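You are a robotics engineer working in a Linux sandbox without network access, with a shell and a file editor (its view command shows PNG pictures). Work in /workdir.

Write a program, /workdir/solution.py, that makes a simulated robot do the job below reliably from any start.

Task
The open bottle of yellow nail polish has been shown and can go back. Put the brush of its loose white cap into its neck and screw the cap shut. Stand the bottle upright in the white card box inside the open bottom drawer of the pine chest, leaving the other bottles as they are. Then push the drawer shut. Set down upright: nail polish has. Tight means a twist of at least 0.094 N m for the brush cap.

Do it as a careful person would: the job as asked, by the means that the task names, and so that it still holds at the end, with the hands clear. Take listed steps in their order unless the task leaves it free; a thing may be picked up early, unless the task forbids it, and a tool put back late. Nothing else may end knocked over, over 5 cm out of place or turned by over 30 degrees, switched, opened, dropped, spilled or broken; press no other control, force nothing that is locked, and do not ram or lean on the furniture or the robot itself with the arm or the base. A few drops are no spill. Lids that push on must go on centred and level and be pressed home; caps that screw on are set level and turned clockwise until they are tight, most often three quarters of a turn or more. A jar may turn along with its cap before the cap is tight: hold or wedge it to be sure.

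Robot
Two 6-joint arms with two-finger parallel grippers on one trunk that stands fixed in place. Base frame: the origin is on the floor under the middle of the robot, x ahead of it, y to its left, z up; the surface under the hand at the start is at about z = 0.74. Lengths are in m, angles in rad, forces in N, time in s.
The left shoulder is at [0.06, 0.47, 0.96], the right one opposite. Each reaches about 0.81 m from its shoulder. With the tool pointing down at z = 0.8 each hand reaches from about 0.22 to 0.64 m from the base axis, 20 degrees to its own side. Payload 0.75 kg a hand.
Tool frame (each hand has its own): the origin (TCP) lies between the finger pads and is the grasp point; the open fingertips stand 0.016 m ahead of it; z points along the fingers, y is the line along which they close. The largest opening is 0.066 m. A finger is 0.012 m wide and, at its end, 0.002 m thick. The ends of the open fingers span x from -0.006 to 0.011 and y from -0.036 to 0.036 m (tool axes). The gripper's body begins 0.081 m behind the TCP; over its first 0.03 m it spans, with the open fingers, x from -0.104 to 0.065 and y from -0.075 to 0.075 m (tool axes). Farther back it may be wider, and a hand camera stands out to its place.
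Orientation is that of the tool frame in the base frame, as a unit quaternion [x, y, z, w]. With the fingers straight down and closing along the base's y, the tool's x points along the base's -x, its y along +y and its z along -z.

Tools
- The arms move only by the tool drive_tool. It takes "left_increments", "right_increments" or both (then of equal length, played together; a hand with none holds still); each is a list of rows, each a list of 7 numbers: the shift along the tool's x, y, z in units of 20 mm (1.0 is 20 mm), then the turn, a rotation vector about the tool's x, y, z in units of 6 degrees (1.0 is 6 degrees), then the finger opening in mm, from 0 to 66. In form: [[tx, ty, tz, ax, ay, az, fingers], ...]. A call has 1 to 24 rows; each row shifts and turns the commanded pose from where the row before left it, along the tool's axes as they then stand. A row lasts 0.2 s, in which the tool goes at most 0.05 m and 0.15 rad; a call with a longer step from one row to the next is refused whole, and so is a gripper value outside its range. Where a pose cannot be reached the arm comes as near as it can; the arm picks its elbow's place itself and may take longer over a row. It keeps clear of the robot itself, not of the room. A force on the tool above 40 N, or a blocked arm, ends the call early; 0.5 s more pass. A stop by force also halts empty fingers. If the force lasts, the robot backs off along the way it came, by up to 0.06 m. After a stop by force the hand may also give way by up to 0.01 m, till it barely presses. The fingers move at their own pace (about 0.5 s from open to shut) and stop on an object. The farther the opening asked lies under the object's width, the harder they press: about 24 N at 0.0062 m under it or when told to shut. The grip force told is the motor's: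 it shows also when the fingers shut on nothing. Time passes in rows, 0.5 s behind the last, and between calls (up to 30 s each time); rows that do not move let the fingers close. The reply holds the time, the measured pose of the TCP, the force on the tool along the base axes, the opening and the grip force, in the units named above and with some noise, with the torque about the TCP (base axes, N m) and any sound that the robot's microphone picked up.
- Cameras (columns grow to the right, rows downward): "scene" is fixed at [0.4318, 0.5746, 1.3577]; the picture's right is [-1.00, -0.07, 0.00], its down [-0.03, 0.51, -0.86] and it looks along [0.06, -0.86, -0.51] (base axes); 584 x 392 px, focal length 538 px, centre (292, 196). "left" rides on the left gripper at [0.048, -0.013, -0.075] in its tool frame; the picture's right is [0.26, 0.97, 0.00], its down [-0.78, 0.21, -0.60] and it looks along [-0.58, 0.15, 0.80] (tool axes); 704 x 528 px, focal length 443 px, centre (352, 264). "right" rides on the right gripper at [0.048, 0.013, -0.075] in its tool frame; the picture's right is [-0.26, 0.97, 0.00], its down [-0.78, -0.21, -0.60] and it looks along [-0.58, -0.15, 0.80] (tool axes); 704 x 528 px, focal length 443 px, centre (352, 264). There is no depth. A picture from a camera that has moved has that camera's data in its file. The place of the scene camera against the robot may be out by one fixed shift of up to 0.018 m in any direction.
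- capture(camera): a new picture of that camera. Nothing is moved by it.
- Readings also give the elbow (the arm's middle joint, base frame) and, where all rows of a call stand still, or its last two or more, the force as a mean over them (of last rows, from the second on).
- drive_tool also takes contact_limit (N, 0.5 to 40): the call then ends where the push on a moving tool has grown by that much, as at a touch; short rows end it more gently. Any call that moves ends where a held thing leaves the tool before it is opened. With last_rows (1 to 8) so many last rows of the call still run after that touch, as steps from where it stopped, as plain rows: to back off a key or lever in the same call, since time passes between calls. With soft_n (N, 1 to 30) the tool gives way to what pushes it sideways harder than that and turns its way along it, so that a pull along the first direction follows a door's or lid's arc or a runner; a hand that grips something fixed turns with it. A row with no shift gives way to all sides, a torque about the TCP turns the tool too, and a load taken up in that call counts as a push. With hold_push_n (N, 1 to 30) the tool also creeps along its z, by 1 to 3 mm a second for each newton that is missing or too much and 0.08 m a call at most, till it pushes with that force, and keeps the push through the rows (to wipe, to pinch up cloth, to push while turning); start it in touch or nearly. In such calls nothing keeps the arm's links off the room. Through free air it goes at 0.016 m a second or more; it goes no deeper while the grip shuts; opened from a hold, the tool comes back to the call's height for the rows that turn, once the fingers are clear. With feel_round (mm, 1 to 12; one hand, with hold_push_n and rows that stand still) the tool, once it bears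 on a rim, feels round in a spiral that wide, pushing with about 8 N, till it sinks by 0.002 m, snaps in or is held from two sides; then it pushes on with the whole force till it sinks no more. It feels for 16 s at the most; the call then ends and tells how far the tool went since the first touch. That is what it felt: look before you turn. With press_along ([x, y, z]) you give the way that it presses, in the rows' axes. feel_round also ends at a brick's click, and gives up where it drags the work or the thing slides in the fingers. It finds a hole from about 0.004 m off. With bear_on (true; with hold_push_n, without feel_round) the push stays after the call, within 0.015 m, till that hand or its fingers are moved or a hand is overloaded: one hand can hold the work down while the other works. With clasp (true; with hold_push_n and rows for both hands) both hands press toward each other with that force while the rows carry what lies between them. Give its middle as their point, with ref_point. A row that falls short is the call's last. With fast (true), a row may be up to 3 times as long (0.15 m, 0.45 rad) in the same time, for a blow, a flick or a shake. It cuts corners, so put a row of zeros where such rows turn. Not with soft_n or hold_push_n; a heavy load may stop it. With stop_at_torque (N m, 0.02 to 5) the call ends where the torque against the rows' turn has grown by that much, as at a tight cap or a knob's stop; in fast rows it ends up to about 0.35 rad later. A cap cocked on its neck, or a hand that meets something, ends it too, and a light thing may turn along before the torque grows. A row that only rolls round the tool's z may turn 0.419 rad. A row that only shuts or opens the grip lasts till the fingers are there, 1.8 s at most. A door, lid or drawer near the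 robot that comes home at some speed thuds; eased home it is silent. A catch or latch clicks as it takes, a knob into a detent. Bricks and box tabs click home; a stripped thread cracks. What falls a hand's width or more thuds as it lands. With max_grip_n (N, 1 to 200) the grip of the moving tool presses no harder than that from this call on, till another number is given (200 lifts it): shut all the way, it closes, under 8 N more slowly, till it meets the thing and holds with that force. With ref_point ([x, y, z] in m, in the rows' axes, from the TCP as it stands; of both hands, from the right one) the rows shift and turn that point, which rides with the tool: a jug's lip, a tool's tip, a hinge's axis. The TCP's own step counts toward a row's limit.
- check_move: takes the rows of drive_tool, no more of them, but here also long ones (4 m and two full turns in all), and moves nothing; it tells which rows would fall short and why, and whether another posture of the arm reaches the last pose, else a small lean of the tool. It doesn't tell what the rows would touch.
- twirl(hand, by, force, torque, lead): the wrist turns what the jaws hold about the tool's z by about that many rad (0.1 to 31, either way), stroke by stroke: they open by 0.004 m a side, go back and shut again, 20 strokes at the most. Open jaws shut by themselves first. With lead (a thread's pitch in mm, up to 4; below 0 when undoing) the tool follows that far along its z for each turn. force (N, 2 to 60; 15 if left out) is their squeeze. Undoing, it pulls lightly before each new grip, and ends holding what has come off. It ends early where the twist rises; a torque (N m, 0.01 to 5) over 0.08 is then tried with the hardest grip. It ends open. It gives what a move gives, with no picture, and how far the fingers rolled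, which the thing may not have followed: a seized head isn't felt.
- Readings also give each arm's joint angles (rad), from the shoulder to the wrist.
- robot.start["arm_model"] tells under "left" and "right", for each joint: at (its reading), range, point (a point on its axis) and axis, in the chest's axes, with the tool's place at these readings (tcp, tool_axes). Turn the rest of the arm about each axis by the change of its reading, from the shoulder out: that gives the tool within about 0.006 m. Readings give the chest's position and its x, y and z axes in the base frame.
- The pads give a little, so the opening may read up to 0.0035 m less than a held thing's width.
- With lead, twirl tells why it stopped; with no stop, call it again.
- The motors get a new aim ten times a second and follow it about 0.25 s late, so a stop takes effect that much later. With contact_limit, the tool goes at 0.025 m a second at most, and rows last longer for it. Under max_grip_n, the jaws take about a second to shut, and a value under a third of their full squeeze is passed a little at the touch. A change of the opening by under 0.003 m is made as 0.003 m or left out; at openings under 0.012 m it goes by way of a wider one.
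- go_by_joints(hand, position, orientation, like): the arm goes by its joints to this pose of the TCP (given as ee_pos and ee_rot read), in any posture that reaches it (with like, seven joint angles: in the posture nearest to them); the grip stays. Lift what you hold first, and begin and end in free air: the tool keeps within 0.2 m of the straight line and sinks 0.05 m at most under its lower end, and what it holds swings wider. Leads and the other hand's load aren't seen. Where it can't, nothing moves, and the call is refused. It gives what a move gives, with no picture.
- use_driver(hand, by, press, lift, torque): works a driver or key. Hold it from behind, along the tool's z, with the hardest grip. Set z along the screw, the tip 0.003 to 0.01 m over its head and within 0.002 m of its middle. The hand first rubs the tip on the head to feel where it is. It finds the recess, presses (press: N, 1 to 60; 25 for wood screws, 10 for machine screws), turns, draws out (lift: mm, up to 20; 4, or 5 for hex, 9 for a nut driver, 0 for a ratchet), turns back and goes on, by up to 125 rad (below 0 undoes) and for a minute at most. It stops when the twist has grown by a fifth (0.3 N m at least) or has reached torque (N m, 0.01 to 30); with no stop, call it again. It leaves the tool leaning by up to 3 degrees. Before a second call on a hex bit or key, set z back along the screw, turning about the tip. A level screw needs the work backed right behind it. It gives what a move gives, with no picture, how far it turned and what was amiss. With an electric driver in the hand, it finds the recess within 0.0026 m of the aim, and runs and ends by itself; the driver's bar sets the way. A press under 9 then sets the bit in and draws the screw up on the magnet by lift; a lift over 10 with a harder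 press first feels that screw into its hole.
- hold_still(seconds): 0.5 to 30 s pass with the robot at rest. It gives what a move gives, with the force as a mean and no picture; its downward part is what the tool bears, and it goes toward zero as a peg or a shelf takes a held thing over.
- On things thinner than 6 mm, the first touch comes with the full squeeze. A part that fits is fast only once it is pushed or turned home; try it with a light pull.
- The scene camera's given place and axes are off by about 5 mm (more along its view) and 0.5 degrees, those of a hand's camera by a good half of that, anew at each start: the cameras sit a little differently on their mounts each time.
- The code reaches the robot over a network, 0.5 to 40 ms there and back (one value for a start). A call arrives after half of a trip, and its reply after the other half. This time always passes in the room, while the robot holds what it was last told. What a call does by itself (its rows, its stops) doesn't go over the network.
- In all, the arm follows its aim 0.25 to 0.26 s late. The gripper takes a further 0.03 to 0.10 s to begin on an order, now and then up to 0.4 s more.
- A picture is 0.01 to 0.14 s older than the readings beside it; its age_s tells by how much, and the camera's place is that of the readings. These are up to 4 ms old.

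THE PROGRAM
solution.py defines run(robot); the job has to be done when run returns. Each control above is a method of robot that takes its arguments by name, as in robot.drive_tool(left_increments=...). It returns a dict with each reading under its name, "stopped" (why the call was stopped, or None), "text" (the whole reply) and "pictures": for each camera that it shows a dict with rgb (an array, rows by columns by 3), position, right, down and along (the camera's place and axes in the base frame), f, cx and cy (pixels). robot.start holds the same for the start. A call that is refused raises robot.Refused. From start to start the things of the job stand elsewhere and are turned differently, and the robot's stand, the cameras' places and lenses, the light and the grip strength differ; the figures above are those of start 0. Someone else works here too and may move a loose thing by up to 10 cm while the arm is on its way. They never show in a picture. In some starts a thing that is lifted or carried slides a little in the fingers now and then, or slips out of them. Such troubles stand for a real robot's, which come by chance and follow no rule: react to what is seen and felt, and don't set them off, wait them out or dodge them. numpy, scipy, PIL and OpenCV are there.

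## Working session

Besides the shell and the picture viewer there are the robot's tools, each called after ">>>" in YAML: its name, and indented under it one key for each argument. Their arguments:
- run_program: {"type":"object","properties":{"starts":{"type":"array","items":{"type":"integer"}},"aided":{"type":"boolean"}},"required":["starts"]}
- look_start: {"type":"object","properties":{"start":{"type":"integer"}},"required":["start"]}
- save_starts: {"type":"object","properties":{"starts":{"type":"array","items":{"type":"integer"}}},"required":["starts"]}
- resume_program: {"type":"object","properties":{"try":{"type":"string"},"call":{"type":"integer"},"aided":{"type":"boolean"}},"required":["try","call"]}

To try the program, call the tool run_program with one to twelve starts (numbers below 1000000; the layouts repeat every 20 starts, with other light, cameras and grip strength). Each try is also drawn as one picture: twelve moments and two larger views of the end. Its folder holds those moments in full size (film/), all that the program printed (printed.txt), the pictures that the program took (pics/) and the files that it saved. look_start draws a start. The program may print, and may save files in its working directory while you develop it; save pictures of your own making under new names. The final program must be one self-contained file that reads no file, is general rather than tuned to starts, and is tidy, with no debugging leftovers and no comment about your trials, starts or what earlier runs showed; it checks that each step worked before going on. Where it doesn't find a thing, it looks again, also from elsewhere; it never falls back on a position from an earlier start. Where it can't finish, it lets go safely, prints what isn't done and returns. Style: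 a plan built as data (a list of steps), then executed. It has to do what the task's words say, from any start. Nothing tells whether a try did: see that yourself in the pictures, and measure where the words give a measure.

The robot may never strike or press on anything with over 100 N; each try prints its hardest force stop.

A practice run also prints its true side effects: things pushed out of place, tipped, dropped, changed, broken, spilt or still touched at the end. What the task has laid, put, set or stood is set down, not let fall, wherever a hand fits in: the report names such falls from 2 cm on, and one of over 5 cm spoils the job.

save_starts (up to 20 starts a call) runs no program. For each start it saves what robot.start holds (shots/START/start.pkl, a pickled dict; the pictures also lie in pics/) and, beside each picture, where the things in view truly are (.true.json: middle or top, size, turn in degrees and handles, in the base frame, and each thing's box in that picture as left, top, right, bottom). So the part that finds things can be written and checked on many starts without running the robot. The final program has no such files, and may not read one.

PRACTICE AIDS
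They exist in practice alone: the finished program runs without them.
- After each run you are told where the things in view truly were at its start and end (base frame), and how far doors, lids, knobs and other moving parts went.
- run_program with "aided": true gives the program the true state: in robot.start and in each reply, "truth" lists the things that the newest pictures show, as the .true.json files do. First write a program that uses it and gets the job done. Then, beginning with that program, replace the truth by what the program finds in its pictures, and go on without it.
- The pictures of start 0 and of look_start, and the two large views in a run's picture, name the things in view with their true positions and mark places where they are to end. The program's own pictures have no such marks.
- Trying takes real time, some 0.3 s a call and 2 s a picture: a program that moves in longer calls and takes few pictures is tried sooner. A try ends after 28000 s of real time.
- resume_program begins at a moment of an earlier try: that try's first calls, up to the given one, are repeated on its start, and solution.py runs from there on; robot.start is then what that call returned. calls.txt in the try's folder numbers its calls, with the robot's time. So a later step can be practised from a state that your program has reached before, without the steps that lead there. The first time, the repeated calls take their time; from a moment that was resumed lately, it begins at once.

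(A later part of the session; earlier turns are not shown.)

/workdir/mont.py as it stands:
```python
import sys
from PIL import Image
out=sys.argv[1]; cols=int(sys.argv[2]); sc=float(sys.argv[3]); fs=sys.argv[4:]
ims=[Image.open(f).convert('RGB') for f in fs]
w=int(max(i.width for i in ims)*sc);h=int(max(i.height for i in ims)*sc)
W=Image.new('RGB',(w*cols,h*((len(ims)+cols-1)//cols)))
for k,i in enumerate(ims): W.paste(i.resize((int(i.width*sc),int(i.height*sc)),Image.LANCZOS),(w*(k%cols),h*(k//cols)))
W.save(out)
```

View /workdir/v/a.png

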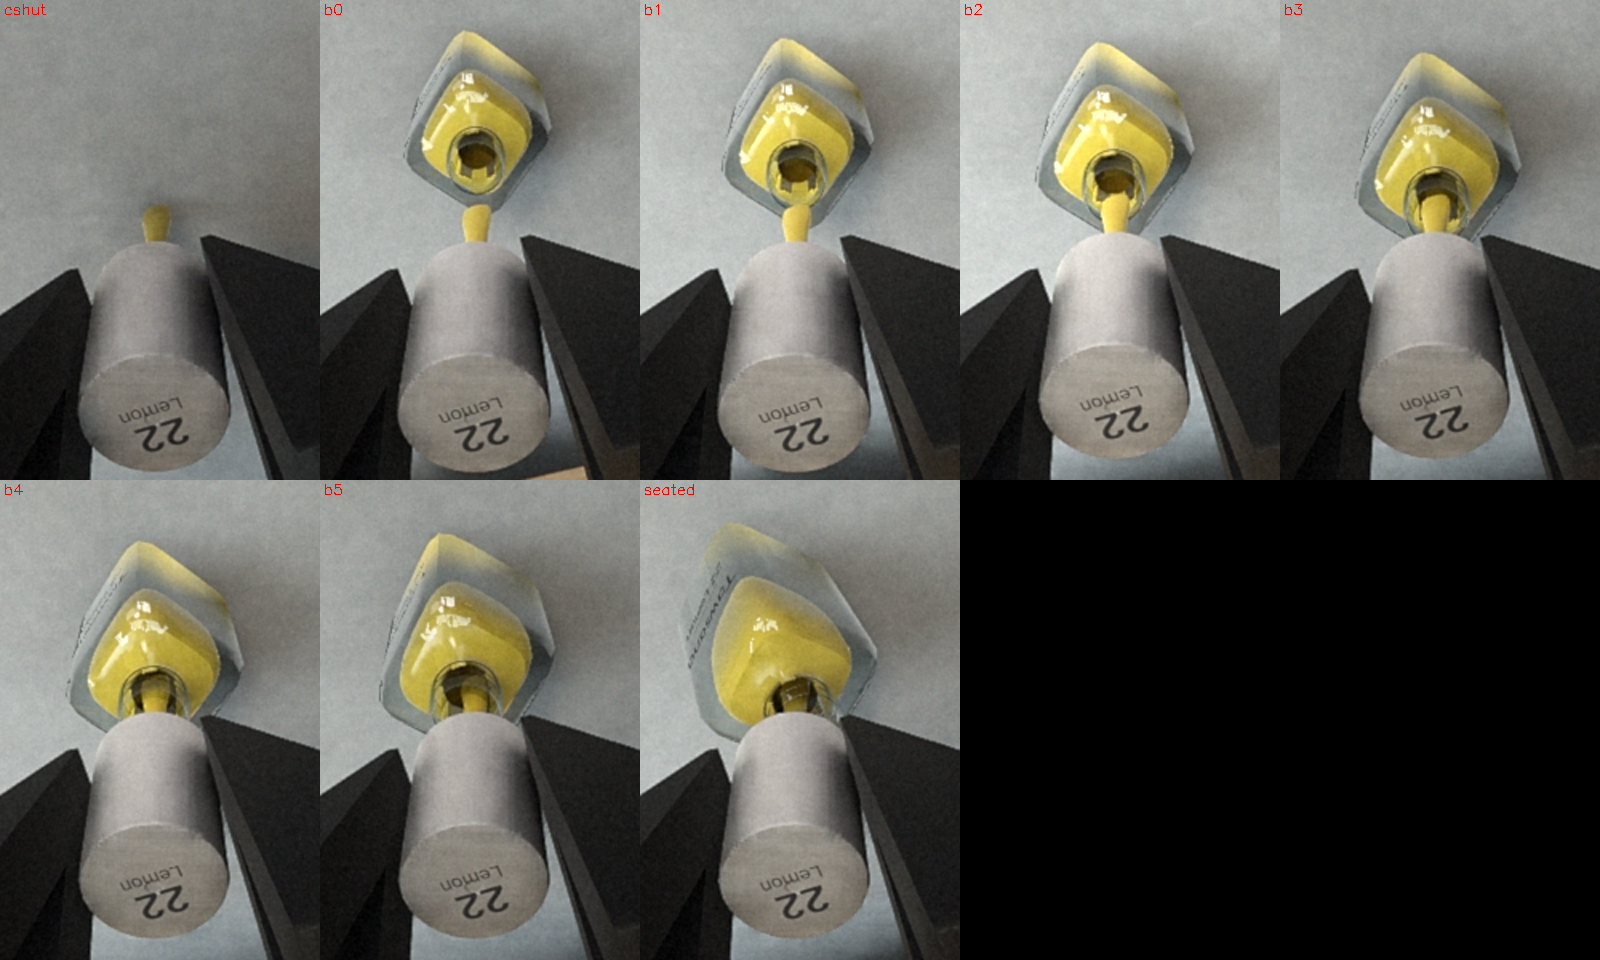

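```bash
cd /workdir && cat vis.py && cat ctl.py && cat e6.py
```

```text
import numpy as np, cv2
from scipy.spatial.transform import Rotation as Rot
from scipy.optimize import least_squares
from scipy import ndimage as ni

def unit(v):
    v=np.asarray(v,float); return v/np.linalg.norm(v,axis=-1,keepdims=True)

class View:
    """A picture with its camera's place and axes in some frame."""
    def __init__(s,pic,pos=None,axes=None):
        s.rgb=pic['rgb']; s.f=pic['f']; s.c0=np.array([pic['cx'],pic['cy']])-0.5
        s.pos=np.array(pic['position'] if pos is None else pos,float)
        s.axes=Rot.from_matrix(np.c_[pic['right'],pic['down'],pic['along']]).as_matrix() if axes is None else axes
        s.img=cv2.GaussianBlur(s.rgb.astype(np.float32),(0,0),0.7)
    def px(s,P):
        x=(np.asarray(P)-s.pos)@s.axes
        return s.c0+s.f*x[...,:2]/x[...,2:]
    def ray(s,u):
        u=(np.asarray(u,float)-s.c0)/s.f
        return np.concatenate([u,np.ones_like(u[...,:1])],-1)@s.axes.T
    def at_height(s,u,z):
        d=s.ray(u); return s.pos+d*(z-s.pos[2])/d[...,2:]
    def sample(s,u,img=None):
        img=s.img if img is None else img
        u=np.asarray(u,np.float32); sh=u.shape[:-1]; u=u.reshape(len(u),-1,2)
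        return cv2.remap(img,u[...,0],u[...,1],cv2.INTER_LINEAR,borderMode=cv2.BORDER_REPLICATE).reshape(*sh,-1)

def edges(view,pts,nrm,reach,sign):
    t=np.arange(-reach-1,reach+1.01,0.5); tan=nrm[:,::-1]*[1,-1]
    prof=sum(view.sample((pts+k*tan)[:,None]+t[None,:,None]*nrm[:,None]) for k in(-1.5,0,1.5))/3
    g=prof[:,2:]-prof[:,:-2]; t=t[1:-1]
    sign=np.broadcast_to(sign,len(pts))[:,None]
    m=np.where(sign==0,np.sqrt((g**2).mean(2)),np.maximum(g.mean(2)*sign,0))
    peak=(m[:,1:-1]>=m[:,2:])&(m[:,1:-1]>=m[:,:-2])
    k=np.argmax(peak*m[:,1:-1]*np.exp(-0.5*(t[1:-1]/reach)**2),1)+1; i=np.arange(len(k))
    a,b,c=m[i,k-1],m[i,k],m[i,k+1]
    off=t[k]+0.25*np.clip((a-c)/np.minimum(a-2*b+c,-1e-6),-1,1)
    h,w=view.rgb.shape[:2]
    ok=peak[i,k-1]&(pts>2).all(1)&(pts<[w-3,h-3]).all(1)
    return off,b*ok

def seg(view,a,b,n,lo=0.1,hi=0.9):
    t=np.linspace(lo,hi,n)[:,None]; u=view.px(a+(b-a)*t); d=unit(u[-1]-u[0])
    return u,np.tile([d[1],-d[0]],(n,1))

def fit(models,x0,reaches,prior=None,full=6.0):
    """models: list of (view, fn(x)->(pts,normals,sign))"""
    x=np.array(x0,float)
    for reach in reaches:
        T=[]
        for v,fn in models:
            p,n,sg=fn(x); off,st=edges(v,p,n,reach,sg)
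            T.append((p+n*off[:,None],n,np.minimum(st/full,1)))
        def res(x):
            r=[((fn(x)[0]-t)*n).sum(1)*w for (v,fn),(t,n,w) in zip(models,T)]
            return np.concatenate(r+([prior(x)] if prior else []))
        x=least_squares(res,x,loss='soft_l1' if reach>3 else 'cauchy',f_scale=max(0.4,reach/6),x_scale='jac',max_nfev=12).x
    r=np.concatenate([((fn(x)[0]-t)*n).sum(1) for (v,fn),(t,n,w) in zip(models,T)]); w=np.concatenate([t[2] for t in T])
    return x,float(((abs(r)<1)*w).mean()),float(np.median(abs(r)))

def draw(view,ptsets,box=None,zoom=4):
    allp=np.vstack(ptsets)
    if box is None: box=np.r_[allp.min(0)-12,allp.max(0)+12].astype(int)
    x0,y0,x1,y1=box; x0=max(x0,0);y0=max(y0,0)
    im=cv2.resize(view.rgb[y0:y1,x0:x1],None,fx=zoom,fy=zoom,interpolation=cv2.INTER_CUBIC).copy()
    for P,col in zip(ptsets,[(255,0,0),(0,255,0),(0,80,255),(255,0,255)]*5):
        for p in P: cv2.circle(im,(int(((p[0]-x0+.5)*zoom-.5)*8),int(((p[1]-y0+.5)*zoom-.5)*8)),8,col,-1,cv2.LINE_AA,3)
    return im
def sheet(ims,fn,W=1600):
    rows=[];cur=[];w=0
    for im in ims:
        if w+im.shape[1]>W and cur: rows.append(cur);cur=[];w=0
        cur.append(im);w+=im.shape[1]
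    rows.append(cur)
    out=np.zeros((sum(max(i.shape[0] for i in r) for r in rows),max(W,max(i.shape[1] for i in ims)),3),np.uint8);y=0
    for r in rows:
        x=0
        for i in r: out[y:y+i.shape[0],x:x+i.shape[1]]=i;x+=i.shape[1]
        y+=max(i.shape[0] for i in r)
    cv2.imwrite(fn,out[...,::-1])

def basis(axis,toward):
    e1=unit(toward-axis*(toward@axis)); return e1,np.cross(axis,e1)
def arc(view,centre,e1,e2,r,ang):
    d=np.cos(ang)[:,None]*e1+np.sin(ang)[:,None]*e2
    u=view.px(centre+r*d); t=view.px(centre+r*(d+1e-3*np.cross(np.cross(e1,e2),d)))-u
    n=unit(t[:,::-1]*[1,-1]); n*=np.sign(((u-view.px(centre))*n).sum(1))[:,None]
    return u,n
def flanks(view,top,bot,r0,r1,n,lo=0.08,hi=0.92):
    axis=unit(top-bot); to=view.pos-top; e1,e2=basis(axis,to); L=np.linalg.norm(top-bot)
    a=np.arccos(np.clip((r0+(r0-r1)/L*(to@axis))/(to@e1),-1,1)); out=[]
    for s in(-1,1):
        d=np.cos(a)*e1+s*np.sin(a)*e2
        u,nr=seg(view,top+r0*d,bot+r1*d,n,lo,hi)
        out.append((u,nr*np.sign((u[0]-view.px(top))@nr[0])))
    return out,a,e1,e2
def join(parts,sign=0):
    return np.vstack([p[0] for p in parts]),np.vstack([p[1] for p in parts]),sign

def slide(view,pts,nrm,sign,reach,step=2,full=6.0,blur=1.2):
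    """Best shift of an outline in the picture."""
    img=cv2.GaussianBlur(view.img,(0,0),blur)
    g=np.arange(-reach,reach+0.1,step); sh=np.stack(np.meshgrid(g,g),-1).reshape(-1,1,2)
    d=view.sample(pts+1.5*nrm+sh,img)-view.sample(pts-1.5*nrm+sh,img)
    sign=np.broadcast_to(sign,len(pts))
    m=np.where(sign==0,np.sqrt((d**2).mean(2)),d.mean(2)*sign)
    sc=np.clip(m/full/1.5,0,1).mean(1); k=np.argmax(sc)
    return sh[k,0],sc[k]
import itertools, pickle
np.set_printoptions(precision=2,suppress=True,linewidth=200)
UP=np.array([0,0,1.])
def turn(v): return Rot.from_rotvec(v).as_matrix()
def rotvec(R): return Rot.from_matrix(R).as_rotvec()
def down(yaw=0.0,pitch=0.0): return turn([0,0,yaw])@turn([0,-pitch,0])@np.diag([-1.,1,-1])
JOINTS=[0,1,3,4,5,6]
LOG=[]
class Chain:
    def __init__(s,start,h):
        m=start['arm_model'][h]; o=np.array(start['chest position'])*1000
        s.q0=np.array(m['at'])[JOINTS]; s.pt=np.array(m['point'])[JOINTS]*1000+o; s.ax=unit(np.array(m['axis'])[JOINTS])
        s.lo,s.hi=np.array(m['range'])[JOINTS].T
        s.p0=np.array(m['tcp'])*1000+o; s.R0=Rot.from_matrix(np.array(m['tool_axes']).T).as_matrix()
    def fk(s,q):
        R=np.eye(3);t=np.zeros(3);A=[];P=[]
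        for i in range(6):
            A.append(R@s.ax[i]);P.append(R@s.pt[i]+t)
            r=turn(s.ax[i]*(q[i]-s.q0[i])); t=R@(s.pt[i]-r@s.pt[i])+t;R=R@r
        p=R@s.p0+t;A=np.array(A)
        return p,R@s.R0,np.vstack([np.cross(A,p-np.array(P)).T,A.T])
    def ik(s,p,R,q):
        q=np.array(q,float);w=np.array([1,1,1,200,200,200.])
        for i in range(40):
            pp,RR,J=s.fk(q); e=np.r_[p-pp,rotvec(R@RR.T)]*w
            if np.abs(e).max()<0.01: break
            J=J*w[:,None]; d=np.linalg.solve(J.T@J+np.eye(6),J.T@e)
            q=np.clip(q+d*min(1,0.3/np.abs(d).max()),s.lo,s.hi)
        return q,np.linalg.norm(e)
class Arm:
    PLAY=np.array([2.2,12,6.5,4.5,4,6])*1e-3
    COST=np.array([.15,.5,.25,.2,.15,.2])**2
    def __init__(s,robot,h):
        s.robot=robot;s.h=h;s.chain=Chain(robot.start,h);s.E=np.eye(3)
        s.note(robot.start);s.aim=(s.p,s.Rr);s.grip=min(s.width,66)
        s.edge=np.array([0,-8,2,0,-2,0])[:,None]*1e-3+s.PLAY[:,None]*[-1,1]
        v=View(robot.start['pictures'][h]); s.M=s.chain.R0.T@v.axes; s.cam=s.Rr.T@(v.pos*1000-s.p)
    def note(s,r):
        h=s.h;s.reply=r
        s.p=np.array(r[h+'_ee_pos'])*1000;s.Rr=Rot.from_quat(r[h+'_ee_rot']).as_matrix()
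        s.q=np.array(r[h+'_joint angles'])[JOINTS];s.width=r[h+'_grip_width']*1000;s.force=np.array(r[h+'_ft_force']);s.torque=np.array(r[h+'_torque'])
        return r
    @property
    def R(s): return s.E@s.Rr
    def rows(s,p,R,step=25,ang=0.12):
        p0,R0=s.aim;rv=rotvec(R0.T@R)
        n=int(max(1,np.ceil(np.linalg.norm(p-p0)/step),np.ceil(np.linalg.norm(rv)/ang)))
        return [[*((R0@turn(rv*i/n)).T@(p-p0)/n/20).tolist(),*(np.degrees(rv/n)/6).tolist(),float(s.grip)] for i in range(n)]
    def drive(s,p,R,step=25,ang=0.12,still=0,**kw):
        rows=s.rows(p,R,step,ang)+[[0]*6+[float(s.grip)]]*still
        for i in range(0,len(rows),24):
            r=s.note(s.robot.drive_tool(**{s.h+'_increments':rows[i:i+24]},**kw))
            if r['stopped']:
                print('STOP',r['stopped']);s.aim=(s.p,s.Rr);return r['stopped']
        s.aim=(np.array(p,float),R)
    def fingers(s,w,still=3,**kw):
        s.grip=w;return s.drive(*s.aim,still=still,**kw)
    def wait(s,t=0.5): return s.note(s.robot.hold_still(seconds=t))
    def joints(s): return s.chain.ik(s.p,s.Rr,s.q)[0]
    def go(s,p,R,**kw):
        q0=s.joints()
        stop=s.drive(np.array(p,float),s.E.T@R,**{'still':2,**kw})
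        if not stop:
            q=s.joints();lag=s.chain.ik(*s.aim,q)[0]-q
            for i in np.flatnonzero(abs(q-q0)>0.012):
                k=int(q[i]>q0[i]);s.edge[i]+=0.5*np.clip(lag[i]-s.edge[i,k],-s.PLAY[i],s.PLAY[i])
        return stop
    def settle(s,p,R,tol=0.5,ztol=1.5,atol=0.7,tries=14,verbose=False):
        R=s.E.T@R;w=np.array([1/tol,1/tol,1/ztol,57.3/atol,57.3/atol,57.3/atol/3])*0.5
        for it in range(tries+1):
            e=np.r_[p-s.p,rotvec(R@s.Rr.T)];ew=e*w*2
            if verbose: print('   s',it,e[:3],np.degrees(e[3:]))
            ok=max(np.hypot(*ew[:2]),abs(ew[2]),np.hypot(*ew[3:5]),abs(ew[5]))<1
            if (ok and it) or it==tries: break
            q=s.joints();J=s.chain.fk(q)[2]*w[:,None]
            best=(((e*w)**2).sum() if ok else 1e9,np.zeros(6))
            for use in list(itertools.product([False,True],repeat=6))[1:]:
                use=np.array(use)
                d=np.zeros(6);d[use]=np.linalg.lstsq(J[:,use],e*w,rcond=1e-4)[0]
                c=((J@d-e*w)**2).sum()+s.COST[use].sum()
                if c<best[0] and not ok: best=(c,d)
            d=best[1];sg=np.sign(d);side=(d>0).astype(int);idx=np.arange(6)
            mid=s.edge.mean(1);kick=np.where(sg==0,mid,s.edge[idx,side])
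            start=s.aim;rows=[]
            for lag,hold in((kick,2),(mid,0)):
                to=s.chain.fk(q+d+lag)[:2];rows+=s.rows(*to)+[[0]*6+[float(s.grip)]]*hold;s.aim=to
            r=s.note(s.robot.drive_tool(**{s.h+'_increments':rows}))
            if r['stopped']: print('STOP',r['stopped']);s.aim=(s.p,s.Rr);return False
            moved=s.joints()-q;short=d-moved
            stuck=sg*moved<0.3*abs(d)
            s.edge[idx,side]+=(sg!=0)*np.where(stuck,sg*(0.2*s.PLAY+np.minimum(abs(d),0.4*s.PLAY)),0.6*np.clip(short,-s.PLAY,s.PLAY))
            if verbose: print('       d',d*1000,'moved',moved*1000)
        print('  settle',it,ok,e[:3],np.degrees(e[3:]),(s.edge.ravel()*1000).round().astype(int))
        return ok
    def look(s,tag=''):
        s.wait();r=s.robot.capture(camera=s.h);pic=r['pictures'][s.h]
        v=View(pic);v.axes=s.E@v.axes;v.tool=v.axes@s.M.T;v.tcp=s.p;v.pos=s.p+v.tool@s.cam;v.width=s.width;v.truth=r.get('truth')
        LOG.append(dict(tag=tag,hand=s.h,pic=pic,pos=v.pos,axes=v.axes,tool=v.tool,tcp=s.p,E=s.E,truth=v.truth,width=s.width,q=s.q,cam=s.cam))
        return v
def finger_outline(view,w):
    out=[]
    for s in(-1,1):
        A=np.array([8.2,s*w/2,16]);B=np.array([-1.65,s*w/2,16]);C=A+[0,s*1.83,0]
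        for a,b,n in((C+[3.91,s*8.61,-20],C,14),(A,B,12),(B,B+[-7.07,s*1.91,-20],14)):
            u,nr=seg(view,a,b,n);out.append((u,nr*-s))
    return join(out,1)
def calibrate(arm):
    v=arm.look('cal');v.axes=arm.M
    def fn(x):
        v.pos=x;return finger_outline(v,arm.width)
    x,q,r=fit([(v,fn)],arm.cam,[30,20,10,5,3,2]);print('cal',arm.h,x,q,r);arm.cam=x
CAP=(8.42,8.5,26.8)
def cap_outline(v,x):
    r0,r1,h=CAP
    top=x[:3];ax=unit([x[3],x[4],1]);bot=top-ax*h
    fl,a,e1,e2=flanks(v,top,bot,r0,r1,12)
    return join(fl+[arc(v,top,e1,e2,r0,np.linspace(0,6.28,48,endpoint=False)),arc(v,bot,e1,e2,r1,np.linspace(-.9,.9,24)*a)])
def fit_cap(v,top,reach):
    fn=lambda x:cap_outline(v,x)
    x=np.r_[top,0,0];sh,sc=slide(v,*fn(x),reach)
    x[:3]=v.at_height(v.px(x[:3])+sh,top[2])
    x,q,rr=fit([(v,fn)],x,[6,4,3,2,2])
    print('cap',x*[1,1,1,57.3,57.3],'%.2f %.2f %.2f'%(sc,q,rr),'rel',v.tool.T@(x[:3]-v.tcp))
    return x[:3],unit([x[3],x[4],1]),q
def level(arm,top,axis):
    r=turn(np.cross(axis,UP));arm.E=r@arm.E
    return arm.p+r@(top-arm.p)
def truth(T,name):
    o=[o for o in T or [] if o['name']==name and 'centre' in o and o['centre'][0]<450e-3 and o['centre'][1]<0.3 and o['centre'][1]>-0.3]
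    return o[0] if o else None
def tr(T): 
    return [(o['centre'],o['yaw'],o['tilt']) for o in(truth(T,'nail polish bottle'),truth(T,'brush cap')) if o]
def brief(r,h='right'):
    return ' | '.join(l for l in r['text'].split('\n') if not l.startswith(('left','right','chest')))+f" p{np.array(r[h+'_ee_pos'])*1000} F{r[h+'_ft_force']} T{r[h+'_torque']} w{r[h+'_grip_width']} g{r[h+'_grasp_force']} q6 {r[h+'_joint angles'][6]} {tr(r.get('truth'))}"
def pick_cap(R,c,D,depth=10):
    top=c
    R.go(top+[0,0,70]+D[:,0]*15,D)
    top,ax,q=fit_cap(R.look('c0'),top,40);top=level(R,top,ax)
    for h in(25,-depth):
        R.go(top+[0,0,h],D,step=8);R.settle(top+[0,0,h],D,tol=1 if h>0 else 0.5)
        top,ax,q=fit_cap(R.look(f'c{h}'),top,10);top=level(R,top,ax)
    print('E',np.degrees(rotvec(R.E)))
    R.grip=28
    R.settle(top+[0,0,-depth],D)
    R.fingers(0,still=6,max_grip_n=15);v=R.look('cshut');print(R.width,R.reply['right_grasp_force'],tr(v.truth));fit_cap(v,top,10)
    return top
def run(robot):
    L=Arm(robot,'left');R=Arm(robot,'right');T=robot.start['truth']
    b=np.array(truth(T,'nail polish bottle')['centre'])*1000;c=np.array(truth(T,'brush cap')['centre'])*1000+[0,0,29]
    try:
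        L.go([280,300,980],down(0.6))
        R.go([300,-150,1000],down(0));calibrate(R)
        D=down(0);top=pick_cap(R,c,D)
        off=top-c;g=R.p.copy()
        R.go(g+[0,0,85],D,step=10)
        t=np.r_[b[:2]+off[:2],g[2]+70]
        for k,dz in enumerate((0,-8,-7,-8,-10,-10)):
            t[2]+=dz;R.go(t,D,step=10);R.settle(t,D);v=R.look(f'b{k}');print(tr(v.truth))
            t[:2]+=b[:2]-np.array(truth(v.truth,'brush cap')['centre'][:2])*1000
        print('push')
        for k in range(3):
            r=R.note(robot.drive_tool(right_increments=[[0,0,0,0,0,0,0]]*8,hold_push_n=5));print(brief(r))
        R.look('seated')
    finally:
        pickle.dump(LOG,open('log.pkl','wb'))
```

```bash
cd /workdir && ls; ls runs; cat runs/010_start8/printed.txt | head -100; cat runs/010_start8/calls.txt | head -80; cat show.py
```

```text
M.pkl
a1.py
a2.py
a3.py
a4.py
a5.py
a6.py
a7.py
a8.py
a9.py
ctl.py
e1.py
e2.py
e3.py
e4.py
e5.py
e6.py
kin.py
lib0.py
mont.py
pics
runs
shots
show.py
solution.py
start0
summ.py
v
vis.py
002_start1
003_start0
004_start0
005_start8
006_start8
007_start8
008_start3
009_start3
010_start8
cal right [ 47.55  13.97 -70.06] 1.0 0.22638614577826988
cap [332.37  -3.76 799.2   -0.93   1.84] 0.91 0.90 0.11 rel [-15.09  -3.11  68.72]
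  settle 1 True [-0.75 -0.54 -1.21] [-0.24  0.33 -0.01] [ -3   2 -21   3  -3  14  -2   7  -7   2 -11   1]
cap [331.57  -2.21 798.14  -0.23   0.11] 0.84 0.81 0.27 rel [ 0.57 -1.22 26.85]
  settle 5 True [-0.24  0.24 -0.66] [ 0.   -0.03 -0.68] [ -3   5 -21   3  -3  19  -2   8  -9   1 -11   1]
cap [331.81  -2.8  797.24   0.11  -0.32] 0.89 0.84 0.34 rel [-0.02 -0.29 -8.54]
E [ 1.63  1.05 -0.  ]
  settle 1 True [-0.21 -0.35 -1.46] [ 0.32  0.09 -0.68] [ -3   5 -21   3  -3  19  -2   8  -9   1 -11   1]
16.8 14.8 [([0.378, -0.119, 0.765], -52.0, 0), ([0.33, 0.0, 0.769], -90.0, 0)]
cap [332.19  -2.16 797.04   0.41   0.42] 0.90 0.83 0.27 rel [-0.13  0.29 -8.44]
  settle 2 True [ 0.09 -0.45  0.6 ] [ 0.32 -0.13  0.01] [ -4   4 -35  -7  -5  17  -2   8  -8   4  -8   4]
[([0.378, -0.119, 0.765], -52.0, 0), ([0.379, -0.119, 0.838], -91.0, 0)]
  settle 2 True [-0.11  0.15 -0.7 ] [-0.14  0.21 -0.11] [ -4   2 -35  -7  -4  13  -2   8  -4   4  -8   4]
[([0.378, -0.119, 0.765], -52.0, 0), ([0.378, -0.119, 0.831], -91.0, 1)]
  settle 10 True [-0.41  0.25 -0.4 ] [-0.6   0.32 -0.24] [ -3   3 -35  -7  -2  10  -2   8  -5   6  -8   4]
[([0.378, -0.119, 0.765], -52.0, 0), ([0.378, -0.119, 0.821], -92.0, 1)]
  settle 6 True [ 0.09  0.25 -0.7 ] [-0.25  0.2  -0.69] [ -4   4 -30  -2  -2  13  -2   8  -8   6  -8   4]
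[([0.378, -0.119, 0.765], -52.0, 0), ([0.378, -0.119, 0.814], -91.0, 1)]
  settle 7 True [-0.41 -0.05 -0.3 ] [-0.25  0.31 -0.8 ] [ -4   3 -27   1  -2  21  -2   8 -10   6  -8   4]
[([0.378, -0.119, 0.765], -52.0, 0), ([0.378, -0.119, 0.803], -91.0, 1)]
STOP stopped in row 4 (right hand): the force on the tool passed its limit at 41 N (the readings are from after the stop); the commanded pose is now the measured one
[([0.38, -0.115, 0.765], -48.0, 0), ([0.382, -0.115, 0.802], -93.0, 1)]
push
clock: 99.6 | stops so far: 1, the hardest at 41 N p[ 387.3 -113.5  822.6] F[-2.4, 1.2, 11.7] T[-0.31, -1.03, -0.24] w0.0168 g14.8 q6 0.89 [([0.384, -0.111, 0.767], -47.0, 12), ([0.387, -0.11, 0.8], -93.0, 3)]
clock: 101.7 | stops so far: 1, the hardest at 41 N p[ 387.4 -113.6  822.6] F[-5.3, -4.3, 9.5] T[0.1, -1.16, -0.2] w0.0168 g14.9 q6 0.89 [([0.384, -0.111, 0.767], -47.0, 12), ([0.387, -0.11, 0.8], -93.0, 3)]
clock: 103.8 | stops so far: 1, the hardest at 41 N p[ 387.4 -113.5  822.6] F[-5.8, -3.4, 9.6] T[0.1, -1.17, -0.25] w0.0168 g15.0 q6 0.89 [([0.384, -0.111, 0.767], -47.0, 12), ([0.387, -0.11, 0.8], -93.0, 3)]
1 3.4 s drive_tool
2 5.5 s drive_tool
3 6.5 s hold_still
4 6.5 s capture
5 9.2 s drive_tool
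6 10.2 s hold_still
7 10.2 s capture
8 12.4 s drive_tool
9 13.8 s drive_tool
10 14.8 s hold_still
11 14.8 s capture
12 16.8 s drive_tool
13 18.1 s drive_tool
14 19.4 s drive_tool
15 20.7 s drive_tool
16 22.0 s drive_tool
17 23.3 s drive_tool
18 24.3 s hold_still
19 24.4 s capture
20 25.7 s drive_tool
21 28.1 s drive_tool
22 29.1 s hold_still
23 29.1 s capture
24 31.9 s drive_tool
25 35.4 s drive_tool
26 36.7 s drive_tool
27 38.0 s drive_tool
28 39.0 s hold_still
29 39.0 s capture
30 40.3 s drive_tool
31 41.6 s drive_tool
32 43.0 s drive_tool
33 44.0 s hold_still
34 44.0 s capture
35 45.3 s drive_tool
36 46.6 s drive_tool
37 47.9 s drive_tool
38 49.2 s drive_tool
39 50.5 s drive_tool
40 51.8 s drive_tool
41 53.1 s drive_tool
42 54.5 s drive_tool
43 55.8 s drive_tool
44 57.1 s drive_tool
45 58.4 s drive_tool
46 59.4 s hold_still
47 59.4 s capture
48 60.7 s drive_tool
49 62.0 s drive_tool
50 63.4 s drive_tool
51 64.7 s drive_tool
52 66.0 s drive_tool
53 67.3 s drive_tool
54 68.6 s drive_tool
55 69.6 s hold_still
56 69.6 s capture
57 70.9 s drive_tool
58 72.2 s drive_tool
59 73.6 s drive_tool
60 74.9 s drive_tool
61 76.2 s drive_tool
62 77.5 s drive_tool
63 78.8 s drive_tool
64 80.1 s drive_tool
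65 81.1 s hold_still
66 81.1 s capture
67 82.4 s drive_tool
68 83.8 s drive_tool
69 85.1 s drive_tool
70 86.4 s drive_tool
71 87.7 s drive_tool
72 89.0 s drive_tool
73 90.3 s drive_tool
74 91.9 s drive_tool
75 93.4 s drive_tool
76 95.2 s drive_tool
77 96.5 s drive_tool
78 97.5 s hold_still
79 97.5 s capture
80 99.6 s drive_tool
import sys,pickle
from vis import *
run=sys.argv[1];box=list(map(int,sys.argv[2].split(',')));z=float(sys.argv[3]);tags=sys.argv[4:]
L=pickle.load(open(f'runs/{run}/log.pkl','rb'));ims=[]
for e in L:
    if not tags or any(e['tag'].startswith(t) for t in tags):
        im=cv2.resize(e['pic']['rgb'][box[1]:box[3],box[0]:box[2]],None,fx=z,fy=z,interpolation=cv2.INTER_CUBIC if z>1 else cv2.INTER_AREA).copy()
        cv2.putText(im,e['tag'],(3,14),0,0.5,(255,0,0),1);ims.append(im)
sheet(ims,'v/a.png')
```

View /workdir/start0/pics/000_scene.png

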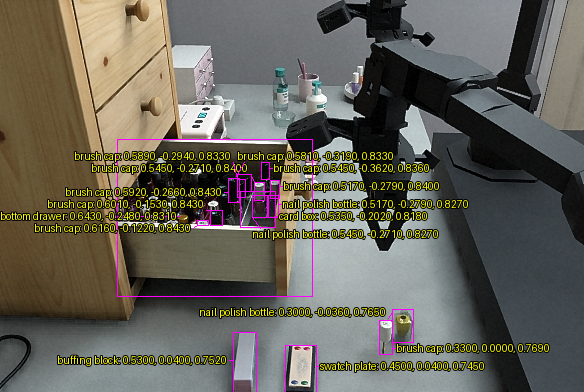

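```bash
cd /workdir && ls runs/010_start8 runs/010_start8/film; cat summ.py; python summ.py 2>/dev/null | head -60; nproc; free -g
```

```text
runs/010_start8:
calls.txt
film
film.png
log.pkl
pics
printed.txt
solution.py

runs/010_start8/film:
00_0s.png
01_12s.png
02_18s.png
03_29s.png
04_42s.png
05_48s.png
06_58s.png
07_65s.png
08_76s.png
09_88s.png
10_93s.png
11_105s.png
import json,pickle,numpy as np
np.set_printoptions(precision=3,suppress=True,linewidth=200)
for s in range(20):
    st=pickle.load(open(f'shots/{s}/start.pkl','rb'))
    t=json.load(open(f'shots/{s}/pics/000_scene.true.json'))['things']
    print('==',s,'L',np.array(st['left_ee_pos']),'R',np.array(st['right_ee_pos']),'cam',np.array(st['pictures']['scene']['position']),st['pictures']['scene']['f'],st['pictures']['left']['f'],st['pictures']['right']['f'], st['arm_model']['left']['point'][0])
    out=[]
    for o in t:
        n=o['name']
        if n=='bottom drawer': out.append(f"drawer {o['handles']} {o['axis']} {o['now']}")
        elif n in('brush cap','nail polish bottle') and 'foot_top_z' in o and o['foot_top_z'][0]<0.78: out.append(f"{n[:5]} {o['centre']} y{o['yaw']} t{o['tilt']}")
        elif n=='card box': out.append(f"box {o['centre']} {o['yaw']}")
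        elif 'centre' not in o or 'size' not in o: 
            if s<2: out.append(str(o))
        elif n not in ('brush cap','nail polish bottle','swatch plate','buffing block'): out.append(f"{n} {o['centre']}")
    print('    ',' | '.join(out))
== 0 L [0.353 0.022 0.984] R [ 0.326 -0.262  1.056] cam [0.432 0.575 1.358] 538.5 443.2 443.2 [0.06, 0.47, -0.0481]
     nail  [0.3, -0.036, 0.765] y10.0 t0 | drawer [[0.455, -0.248, 0.87]] [-1.0, 0.0, 0.0] 0.253 | brush [0.33, 0.0, 0.769] y-90.0 t0 | box [0.535, -0.202, 0.818] -93.0
== 1 L [0.347 0.069 0.985] R [ 0.321 -0.269  1.095] cam [ 0.704 -0.466  1.633] 414.1 443.2 443.2 [0.06, 0.47, -0.048]
     nail  [0.233, -0.009, 0.765] y99.0 t0 | {'name': 'white card box', 'top': [0.535, -0.202, 0.802], 'size': [0.186, 0.054], 'yaw': -93.0} | drawer [[0.455, -0.248, 0.87]] [-1.0, 0.0, 0.0] 0.253 | brush [0.33, 0.0, 0.769] y-90.0 t0 | {'name': 'dryer fan', 'centre': [0.614, 0.24, 0.812], 'moves': 'turns', 'axis': [-1.0, 0.0, 0.0], 'pivot': [0.617, 0.24, 0.812], 'now': 0.0, 'shut_open': [0.0, 360.0]} | nail dryer [0.572, 0.24, 0.802]
== 2 L [0.274 0.094 1.062] R [ 0.306 -0.178  1.083] cam [0.521 0.426 1.58 ] 489.2 443.2 443.2 [0.06, 0.47, -0.048]
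     nail  [0.275, 0.09, 0.765] y34.0 t0 | drawer [[0.405, -0.198, 0.87]] [-1.0, 0.0, 0.0] 0.253 | brush [0.28, 0.05, 0.769] y-90.0 t0 | box [0.485, -0.152, 0.818] -93.0
== 3 L [0.352 0.037 0.984] R [ 0.337 -0.248  1.093] cam [-0.211 -0.375  1.462] 538.5 443.2 443.2 [0.06, 0.47, -0.0481]
     nail  [0.323, -0.094, 0.765] y21.0 t0 | drawer [[0.405, -0.248, 0.87]] [-1.0, 0.0, 0.0] 0.253 | brush [0.28, 0.0, 0.769] y-90.0 t0 | box [0.485, -0.202, 0.818] -93.0
== 4 L [0.353 0.02  0.984] R [ 0.36  -0.335  1.098] cam [ 0.277 -0.837  1.441] 500.7 443.2 443.2 [0.06, 0.47, -0.0481]
     nail  [0.231, -0.069, 0.765] y-34.0 t0 | drawer [[0.455, -0.298, 0.87]] [-1.0, 0.0, 0.0] 0.253 | brush [0.33, -0.05, 0.769] y-90.0 t0
== 5 L [0.349 0.061 0.985] R [ 0.386 -0.26   1.012] cam [ 0.664 -0.487  1.586] 532.0 443.2 443.2 [0.06, 0.47, -0.048]
     nail  [0.389, -0.05, 0.765] y-116.0 t0 | drawer [[0.455, -0.197, 0.87]] [-1.0, 0.0, 0.0] 0.253 | brush [0.33, 0.05, 0.769] y-90.0 t0 | box [0.536, -0.152, 0.818] -93.0
== 6 L [0.352 0.042 0.984] R [ 0.403 -0.323  1.066] cam [0.726 0.31  1.502] 521.6 443.2 443.2 [0.06, 0.47, -0.0481]
     nail  [0.398, -0.026, 0.765] y155.0 t0 | drawer [[0.455, -0.247, 0.87]] [-1.0, 0.0, 0.0] 0.253 | brush [0.33, 0.0, 0.769] y-90.0 t0
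== 7 L [0.352 0.037 0.984] R [ 0.386 -0.297  1.059] cam [ 0.386 -0.798  1.41 ] 517.3 443.2 443.2 [0.06, 0.47, -0.0481]
     nail  [0.277, -0.081, 0.765] y40.0 t0 | drawer [[0.455, -0.248, 0.87]] [-1.0, 0.0, 0.0] 0.253 | brush [0.33, 0.0, 0.769] y-90.0 t0
== 8 L [0.353 0.016 1.004] R [ 0.325 -0.264  1.057] cam [ 0.478 -0.722  1.467] 538.5 443.2 443.2 [0.06, 0.47, -0.0481]
     nail  [0.378, -0.119, 0.765] y-52.0 t0 | drawer [[0.455, -0.248, 0.87]] [-1.0, 0.0, 0.0] 0.253 | brush [0.33, 0.0, 0.769] y-90.0 t0 | box [0.535, -0.202, 0.818] -93.0
== 9 L [0.29  0.004 1.057] R [ 0.402 -0.394  1.078] cam [0.733 0.413 1.459] 466.0 443.2 443.2 [0.06, 0.47, -0.0481]
     nail  [0.261, -0.003, 0.765] y45.0 t0 | drawer [[0.455, -0.248, 0.87]] [-1.0, 0.0, 0.0] 0.253 | brush [0.33, 0.0, 0.769] y-90.0 t0
== 10 L [0.29  0.018 1.046] R [ 0.453 -0.357  1.021] cam [0.549 0.351 1.542] 505.1 443.2 443.2 [0.06, 0.47, -0.048]
     nail  [0.351, 0.004, 0.765] y-72.0 t0 | drawer [[0.405, -0.248, 0.87]] [-1.0, 0.0, 0.0] 0.253
== 11 L [0.289 0.021 1.037] R [ 0.478 -0.364  1.009] cam [0.51  0.339 1.592] 538.5 443.2 443.2 [0.06, 0.47, -0.048]
     nail  [0.393, -0.141, 0.765] y98.0 t0 | drawer [[0.455, -0.248, 0.87]] [-1.0, 0.0, 0.0] 0.253
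== 12 L [0.29  0.017 1.035] R [ 0.392 -0.324  1.031] cam [0.535 0.481 1.411] 506.6 443.2 443.2 [0.06, 0.47, -0.048]
     nail  [0.327, -0.074, 0.765] y49.0 t0 | drawer [[0.455, -0.247, 0.87]] [-1.0, 0.0, 0.0] 0.253 | brush [0.33, 0.0, 0.769] y-90.0 t0
== 13 L [0.29  0.005 1.05 ] R [ 0.421 -0.395  1.087] cam [-0.104 -0.36   1.573] 538.5 443.2 443.2 [0.06, 0.47, -0.048]
     nail  [0.29, -0.136, 0.765] y-179.0 t0 | drawer [[0.455, -0.298, 0.87]] [-1.0, 0.0, 0.0] 0.253 | brush [0.33, -0.05, 0.769] y-90.0 t0
== 14 L [0.352 0.035 0.984] R [ 0.441 -0.35   1.035] cam [0.491 0.571 1.398] 538.5 443.2 443.2 [0.06, 0.47, -0.048]
     nail  [0.21, -0.057, 0.765] y48.0 t0 | drawer [[0.455, -0.248, 0.87]] [-1.0, 0.0, 0.0] 0.253 | brush [0.33, 0.0, 0.769] y-90.0 t0
== 15 L [0.349 0.058 0.985] R [ 0.398 -0.363  1.102] cam [0.517 0.6   1.823] 538.5 443.2 443.2 [0.06, 0.47, -0.048]
     nail  [0.413, -0.04, 0.765] y-56.0 t0 | drawer [[0.455, -0.248, 0.87]] [-1.0, 0.0, 0.0] 0.253 | brush [0.33, 0.0, 0.769] y-90.0 t0
== 16 L [0.348 0.061 1.034] R [ 0.347 -0.233  1.064] cam [ 0.399 -0.776  1.348] 538.5 443.2 443.2 [0.06, 0.47, -0.048]
     nail  [0.346, 0.025, 0.765] y-104.0 t0 | drawer [[0.405, -0.248, 0.87]] [-1.0, 0.0, 0.0] 0.253 | brush [0.28, 0.0, 0.769] y-90.0 t0 | box [0.485, -0.202, 0.818] -93.0
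== 17 L [0.35  0.05  0.984] R [ 0.376 -0.368  1.098] cam [ 0.699 -0.543  1.589] 499.3 443.2 443.2 [0.06, 0.47, -0.048]
     nail  [0.347, -0.137, 0.765] y20.0 t0 | drawer [[0.455, -0.248, 0.87]] [-1.0, 0.0, 0.0] 0.253 | brush [0.33, 0.0, 0.769] y-90.0 t0
== 18 L [ 0.354 -0.002  0.983] R [ 0.427 -0.381  1.018] cam [0.452 0.835 1.569] 538.5 443.2 443.2 [0.06, 0.47, -0.0481]
     nail  [0.275, -0.115, 0.765] y180.0 t0 | drawer [[0.405, -0.247, 0.87]] [-1.0, 0.0, 0.0] 0.253 | brush [0.28, 0.0, 0.769] y-90.0 t0
== 19 L [0.353 0.026 0.984] R [ 0.347 -0.346  1.09 ] cam [ 0.594 -0.705  1.536] 538.5 443.2 443.2 [0.06, 0.47, -0.048]
     nail  [0.245, -0.128, 0.765] y-109.0 t0 | drawer [[0.455, -0.298, 0.87]] [-1.0, 0.0, 0.0] 0.253 | brush [0.33, -0.05, 0.769] y-90.0 t0
2
               total        used        free      shared  buff/cache   available
Mem:               3           0           3           0           0           3
Swap:              0           0           0
```

```bash
cd /workdir && python mont.py v/a.png 2 1.4 runs/010_start8/film/09_88s.png runs/010_start8/film/10_93s.png runs/010_start8/film/11_105s.png runs/010_start8/film/04_42s.png && python -c "
import json
t=json.load(open('shots/0/pics/000_scene.true.json'))
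for o in t['things']: print(o)
print([k for k in t])
"
```

```text
{'name': 'nail polish bottle', 'centre': [0.3, -0.036, 0.765], 'size': [0.026, 0.026, 0.05], 'yaw': 10.0, 'tilt': 0, 'foot_top_z': [0.74, 0.79], 'box': [392, 309, 413, 342]}
{'name': 'bottom drawer', 'centre': [0.643, -0.248, 0.831], 'handles': [[0.455, -0.248, 0.87]], 'moves': 'slides', 'axis': [-1.0, 0.0, 0.0], 'now': 0.253, 'shut_open': [0.0, 0.27], 'box': [117, 139, 312, 296]}
{'name': 'brush cap', 'centre': [0.33, 0.0, 0.769], 'size': [0.018, 0.018, 0.058], 'yaw': -90.0, 'tilt': 0, 'foot_top_z': [0.74, 0.798], 'box': [379, 320, 392, 354]}
{'name': 'swatch plate', 'centre': [0.45, 0.04, 0.745], 'size': [0.085, 0.04, 0.01], 'yaw': -90.0, 'tilt': 0, 'foot_top_z': [0.74, 0.75], 'box': [285, 345, 316, 392]}
{'name': 'brush cap', 'centre': [0.517, -0.279, 0.84], 'size': [0.018, 0.018, 0.058], 'yaw': -94.0, 'tilt': 0, 'foot_top_z': [0.811, 0.869], 'box': [270, 180, 279, 198]}
{'name': 'buffing block', 'centre': [0.53, 0.04, 0.752], 'size': [0.09, 0.025, 0.025], 'yaw': -86.0, 'tilt': 0, 'foot_top_z': [0.74, 0.765], 'box': [233, 332, 256, 392]}
{'name': 'brush cap', 'centre': [0.545, -0.271, 0.84], 'size': [0.018, 0.018, 0.058], 'yaw': -94.0, 'tilt': 0, 'foot_top_z': [0.811, 0.869], 'box': [254, 182, 264, 200]}
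{'name': 'nail polish bottle', 'centre': [0.517, -0.279, 0.827], 'size': [0.026, 0.026, 0.05], 'yaw': -94.0, 'tilt': 0, 'foot_top_z': [0.802, 0.852], 'box': [267, 195, 278, 217]}
{'name': 'brush cap', 'centre': [0.545, -0.362, 0.836], 'size': [0.017, 0.017, 0.059], 'yaw': -60.0, 'tilt': 0, 'foot_top_z': [0.807, 0.866], 'box': [261, 162, 269, 179]}
{'name': 'nail polish bottle', 'centre': [0.545, -0.271, 0.827], 'size': [0.026, 0.026, 0.05], 'yaw': -94.0, 'tilt': 0, 'foot_top_z': [0.802, 0.852], 'box': [252, 195, 268, 217]}
{'name': 'brush cap', 'centre': [0.616, -0.122, 0.843], 'size': [0.018, 0.018, 0.072], 'yaw': -70.0, 'tilt': 0, 'foot_top_z': [0.807, 0.879], 'box': [197, 220, 208, 225]}
{'name': 'card box', 'centre': [0.535, -0.202, 0.818], 'size': [0.196, 0.062, 0.036], 'yaw': -93.0, 'tilt': 0, 'foot_top_z': [0.8, 0.836], 'box': [240, 191, 275, 227]}
{'name': 'brush cap', 'centre': [0.601, -0.153, 0.843], 'size': [0.018, 0.018, 0.072], 'yaw': -105.0, 'tilt': 0, 'foot_top_z': [0.807, 0.879], 'box': [210, 210, 222, 225]}
{'name': 'brush cap', 'centre': [0.592, -0.266, 0.843], 'size': [0.018, 0.018, 0.072], 'yaw': -98.0, 'tilt': 0, 'foot_top_z': [0.807, 0.879], 'box': [228, 178, 239, 202]}
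{'name': 'brush cap', 'centre': [0.581, -0.319, 0.833], 'size': [0.025, 0.026, 0.051], 'yaw': -120.0, 'tilt': 0, 'foot_top_z': [0.807, 0.858], 'box': [237, 174, 251, 191]}
{'name': 'brush cap', 'centre': [0.589, -0.294, 0.833], 'size': [0.025, 0.026, 0.053], 'yaw': -50.0, 'tilt': 0, 'foot_top_z': [0.807, 0.86], 'box': [237, 179, 245, 197]}
['time_s', 'things']
```

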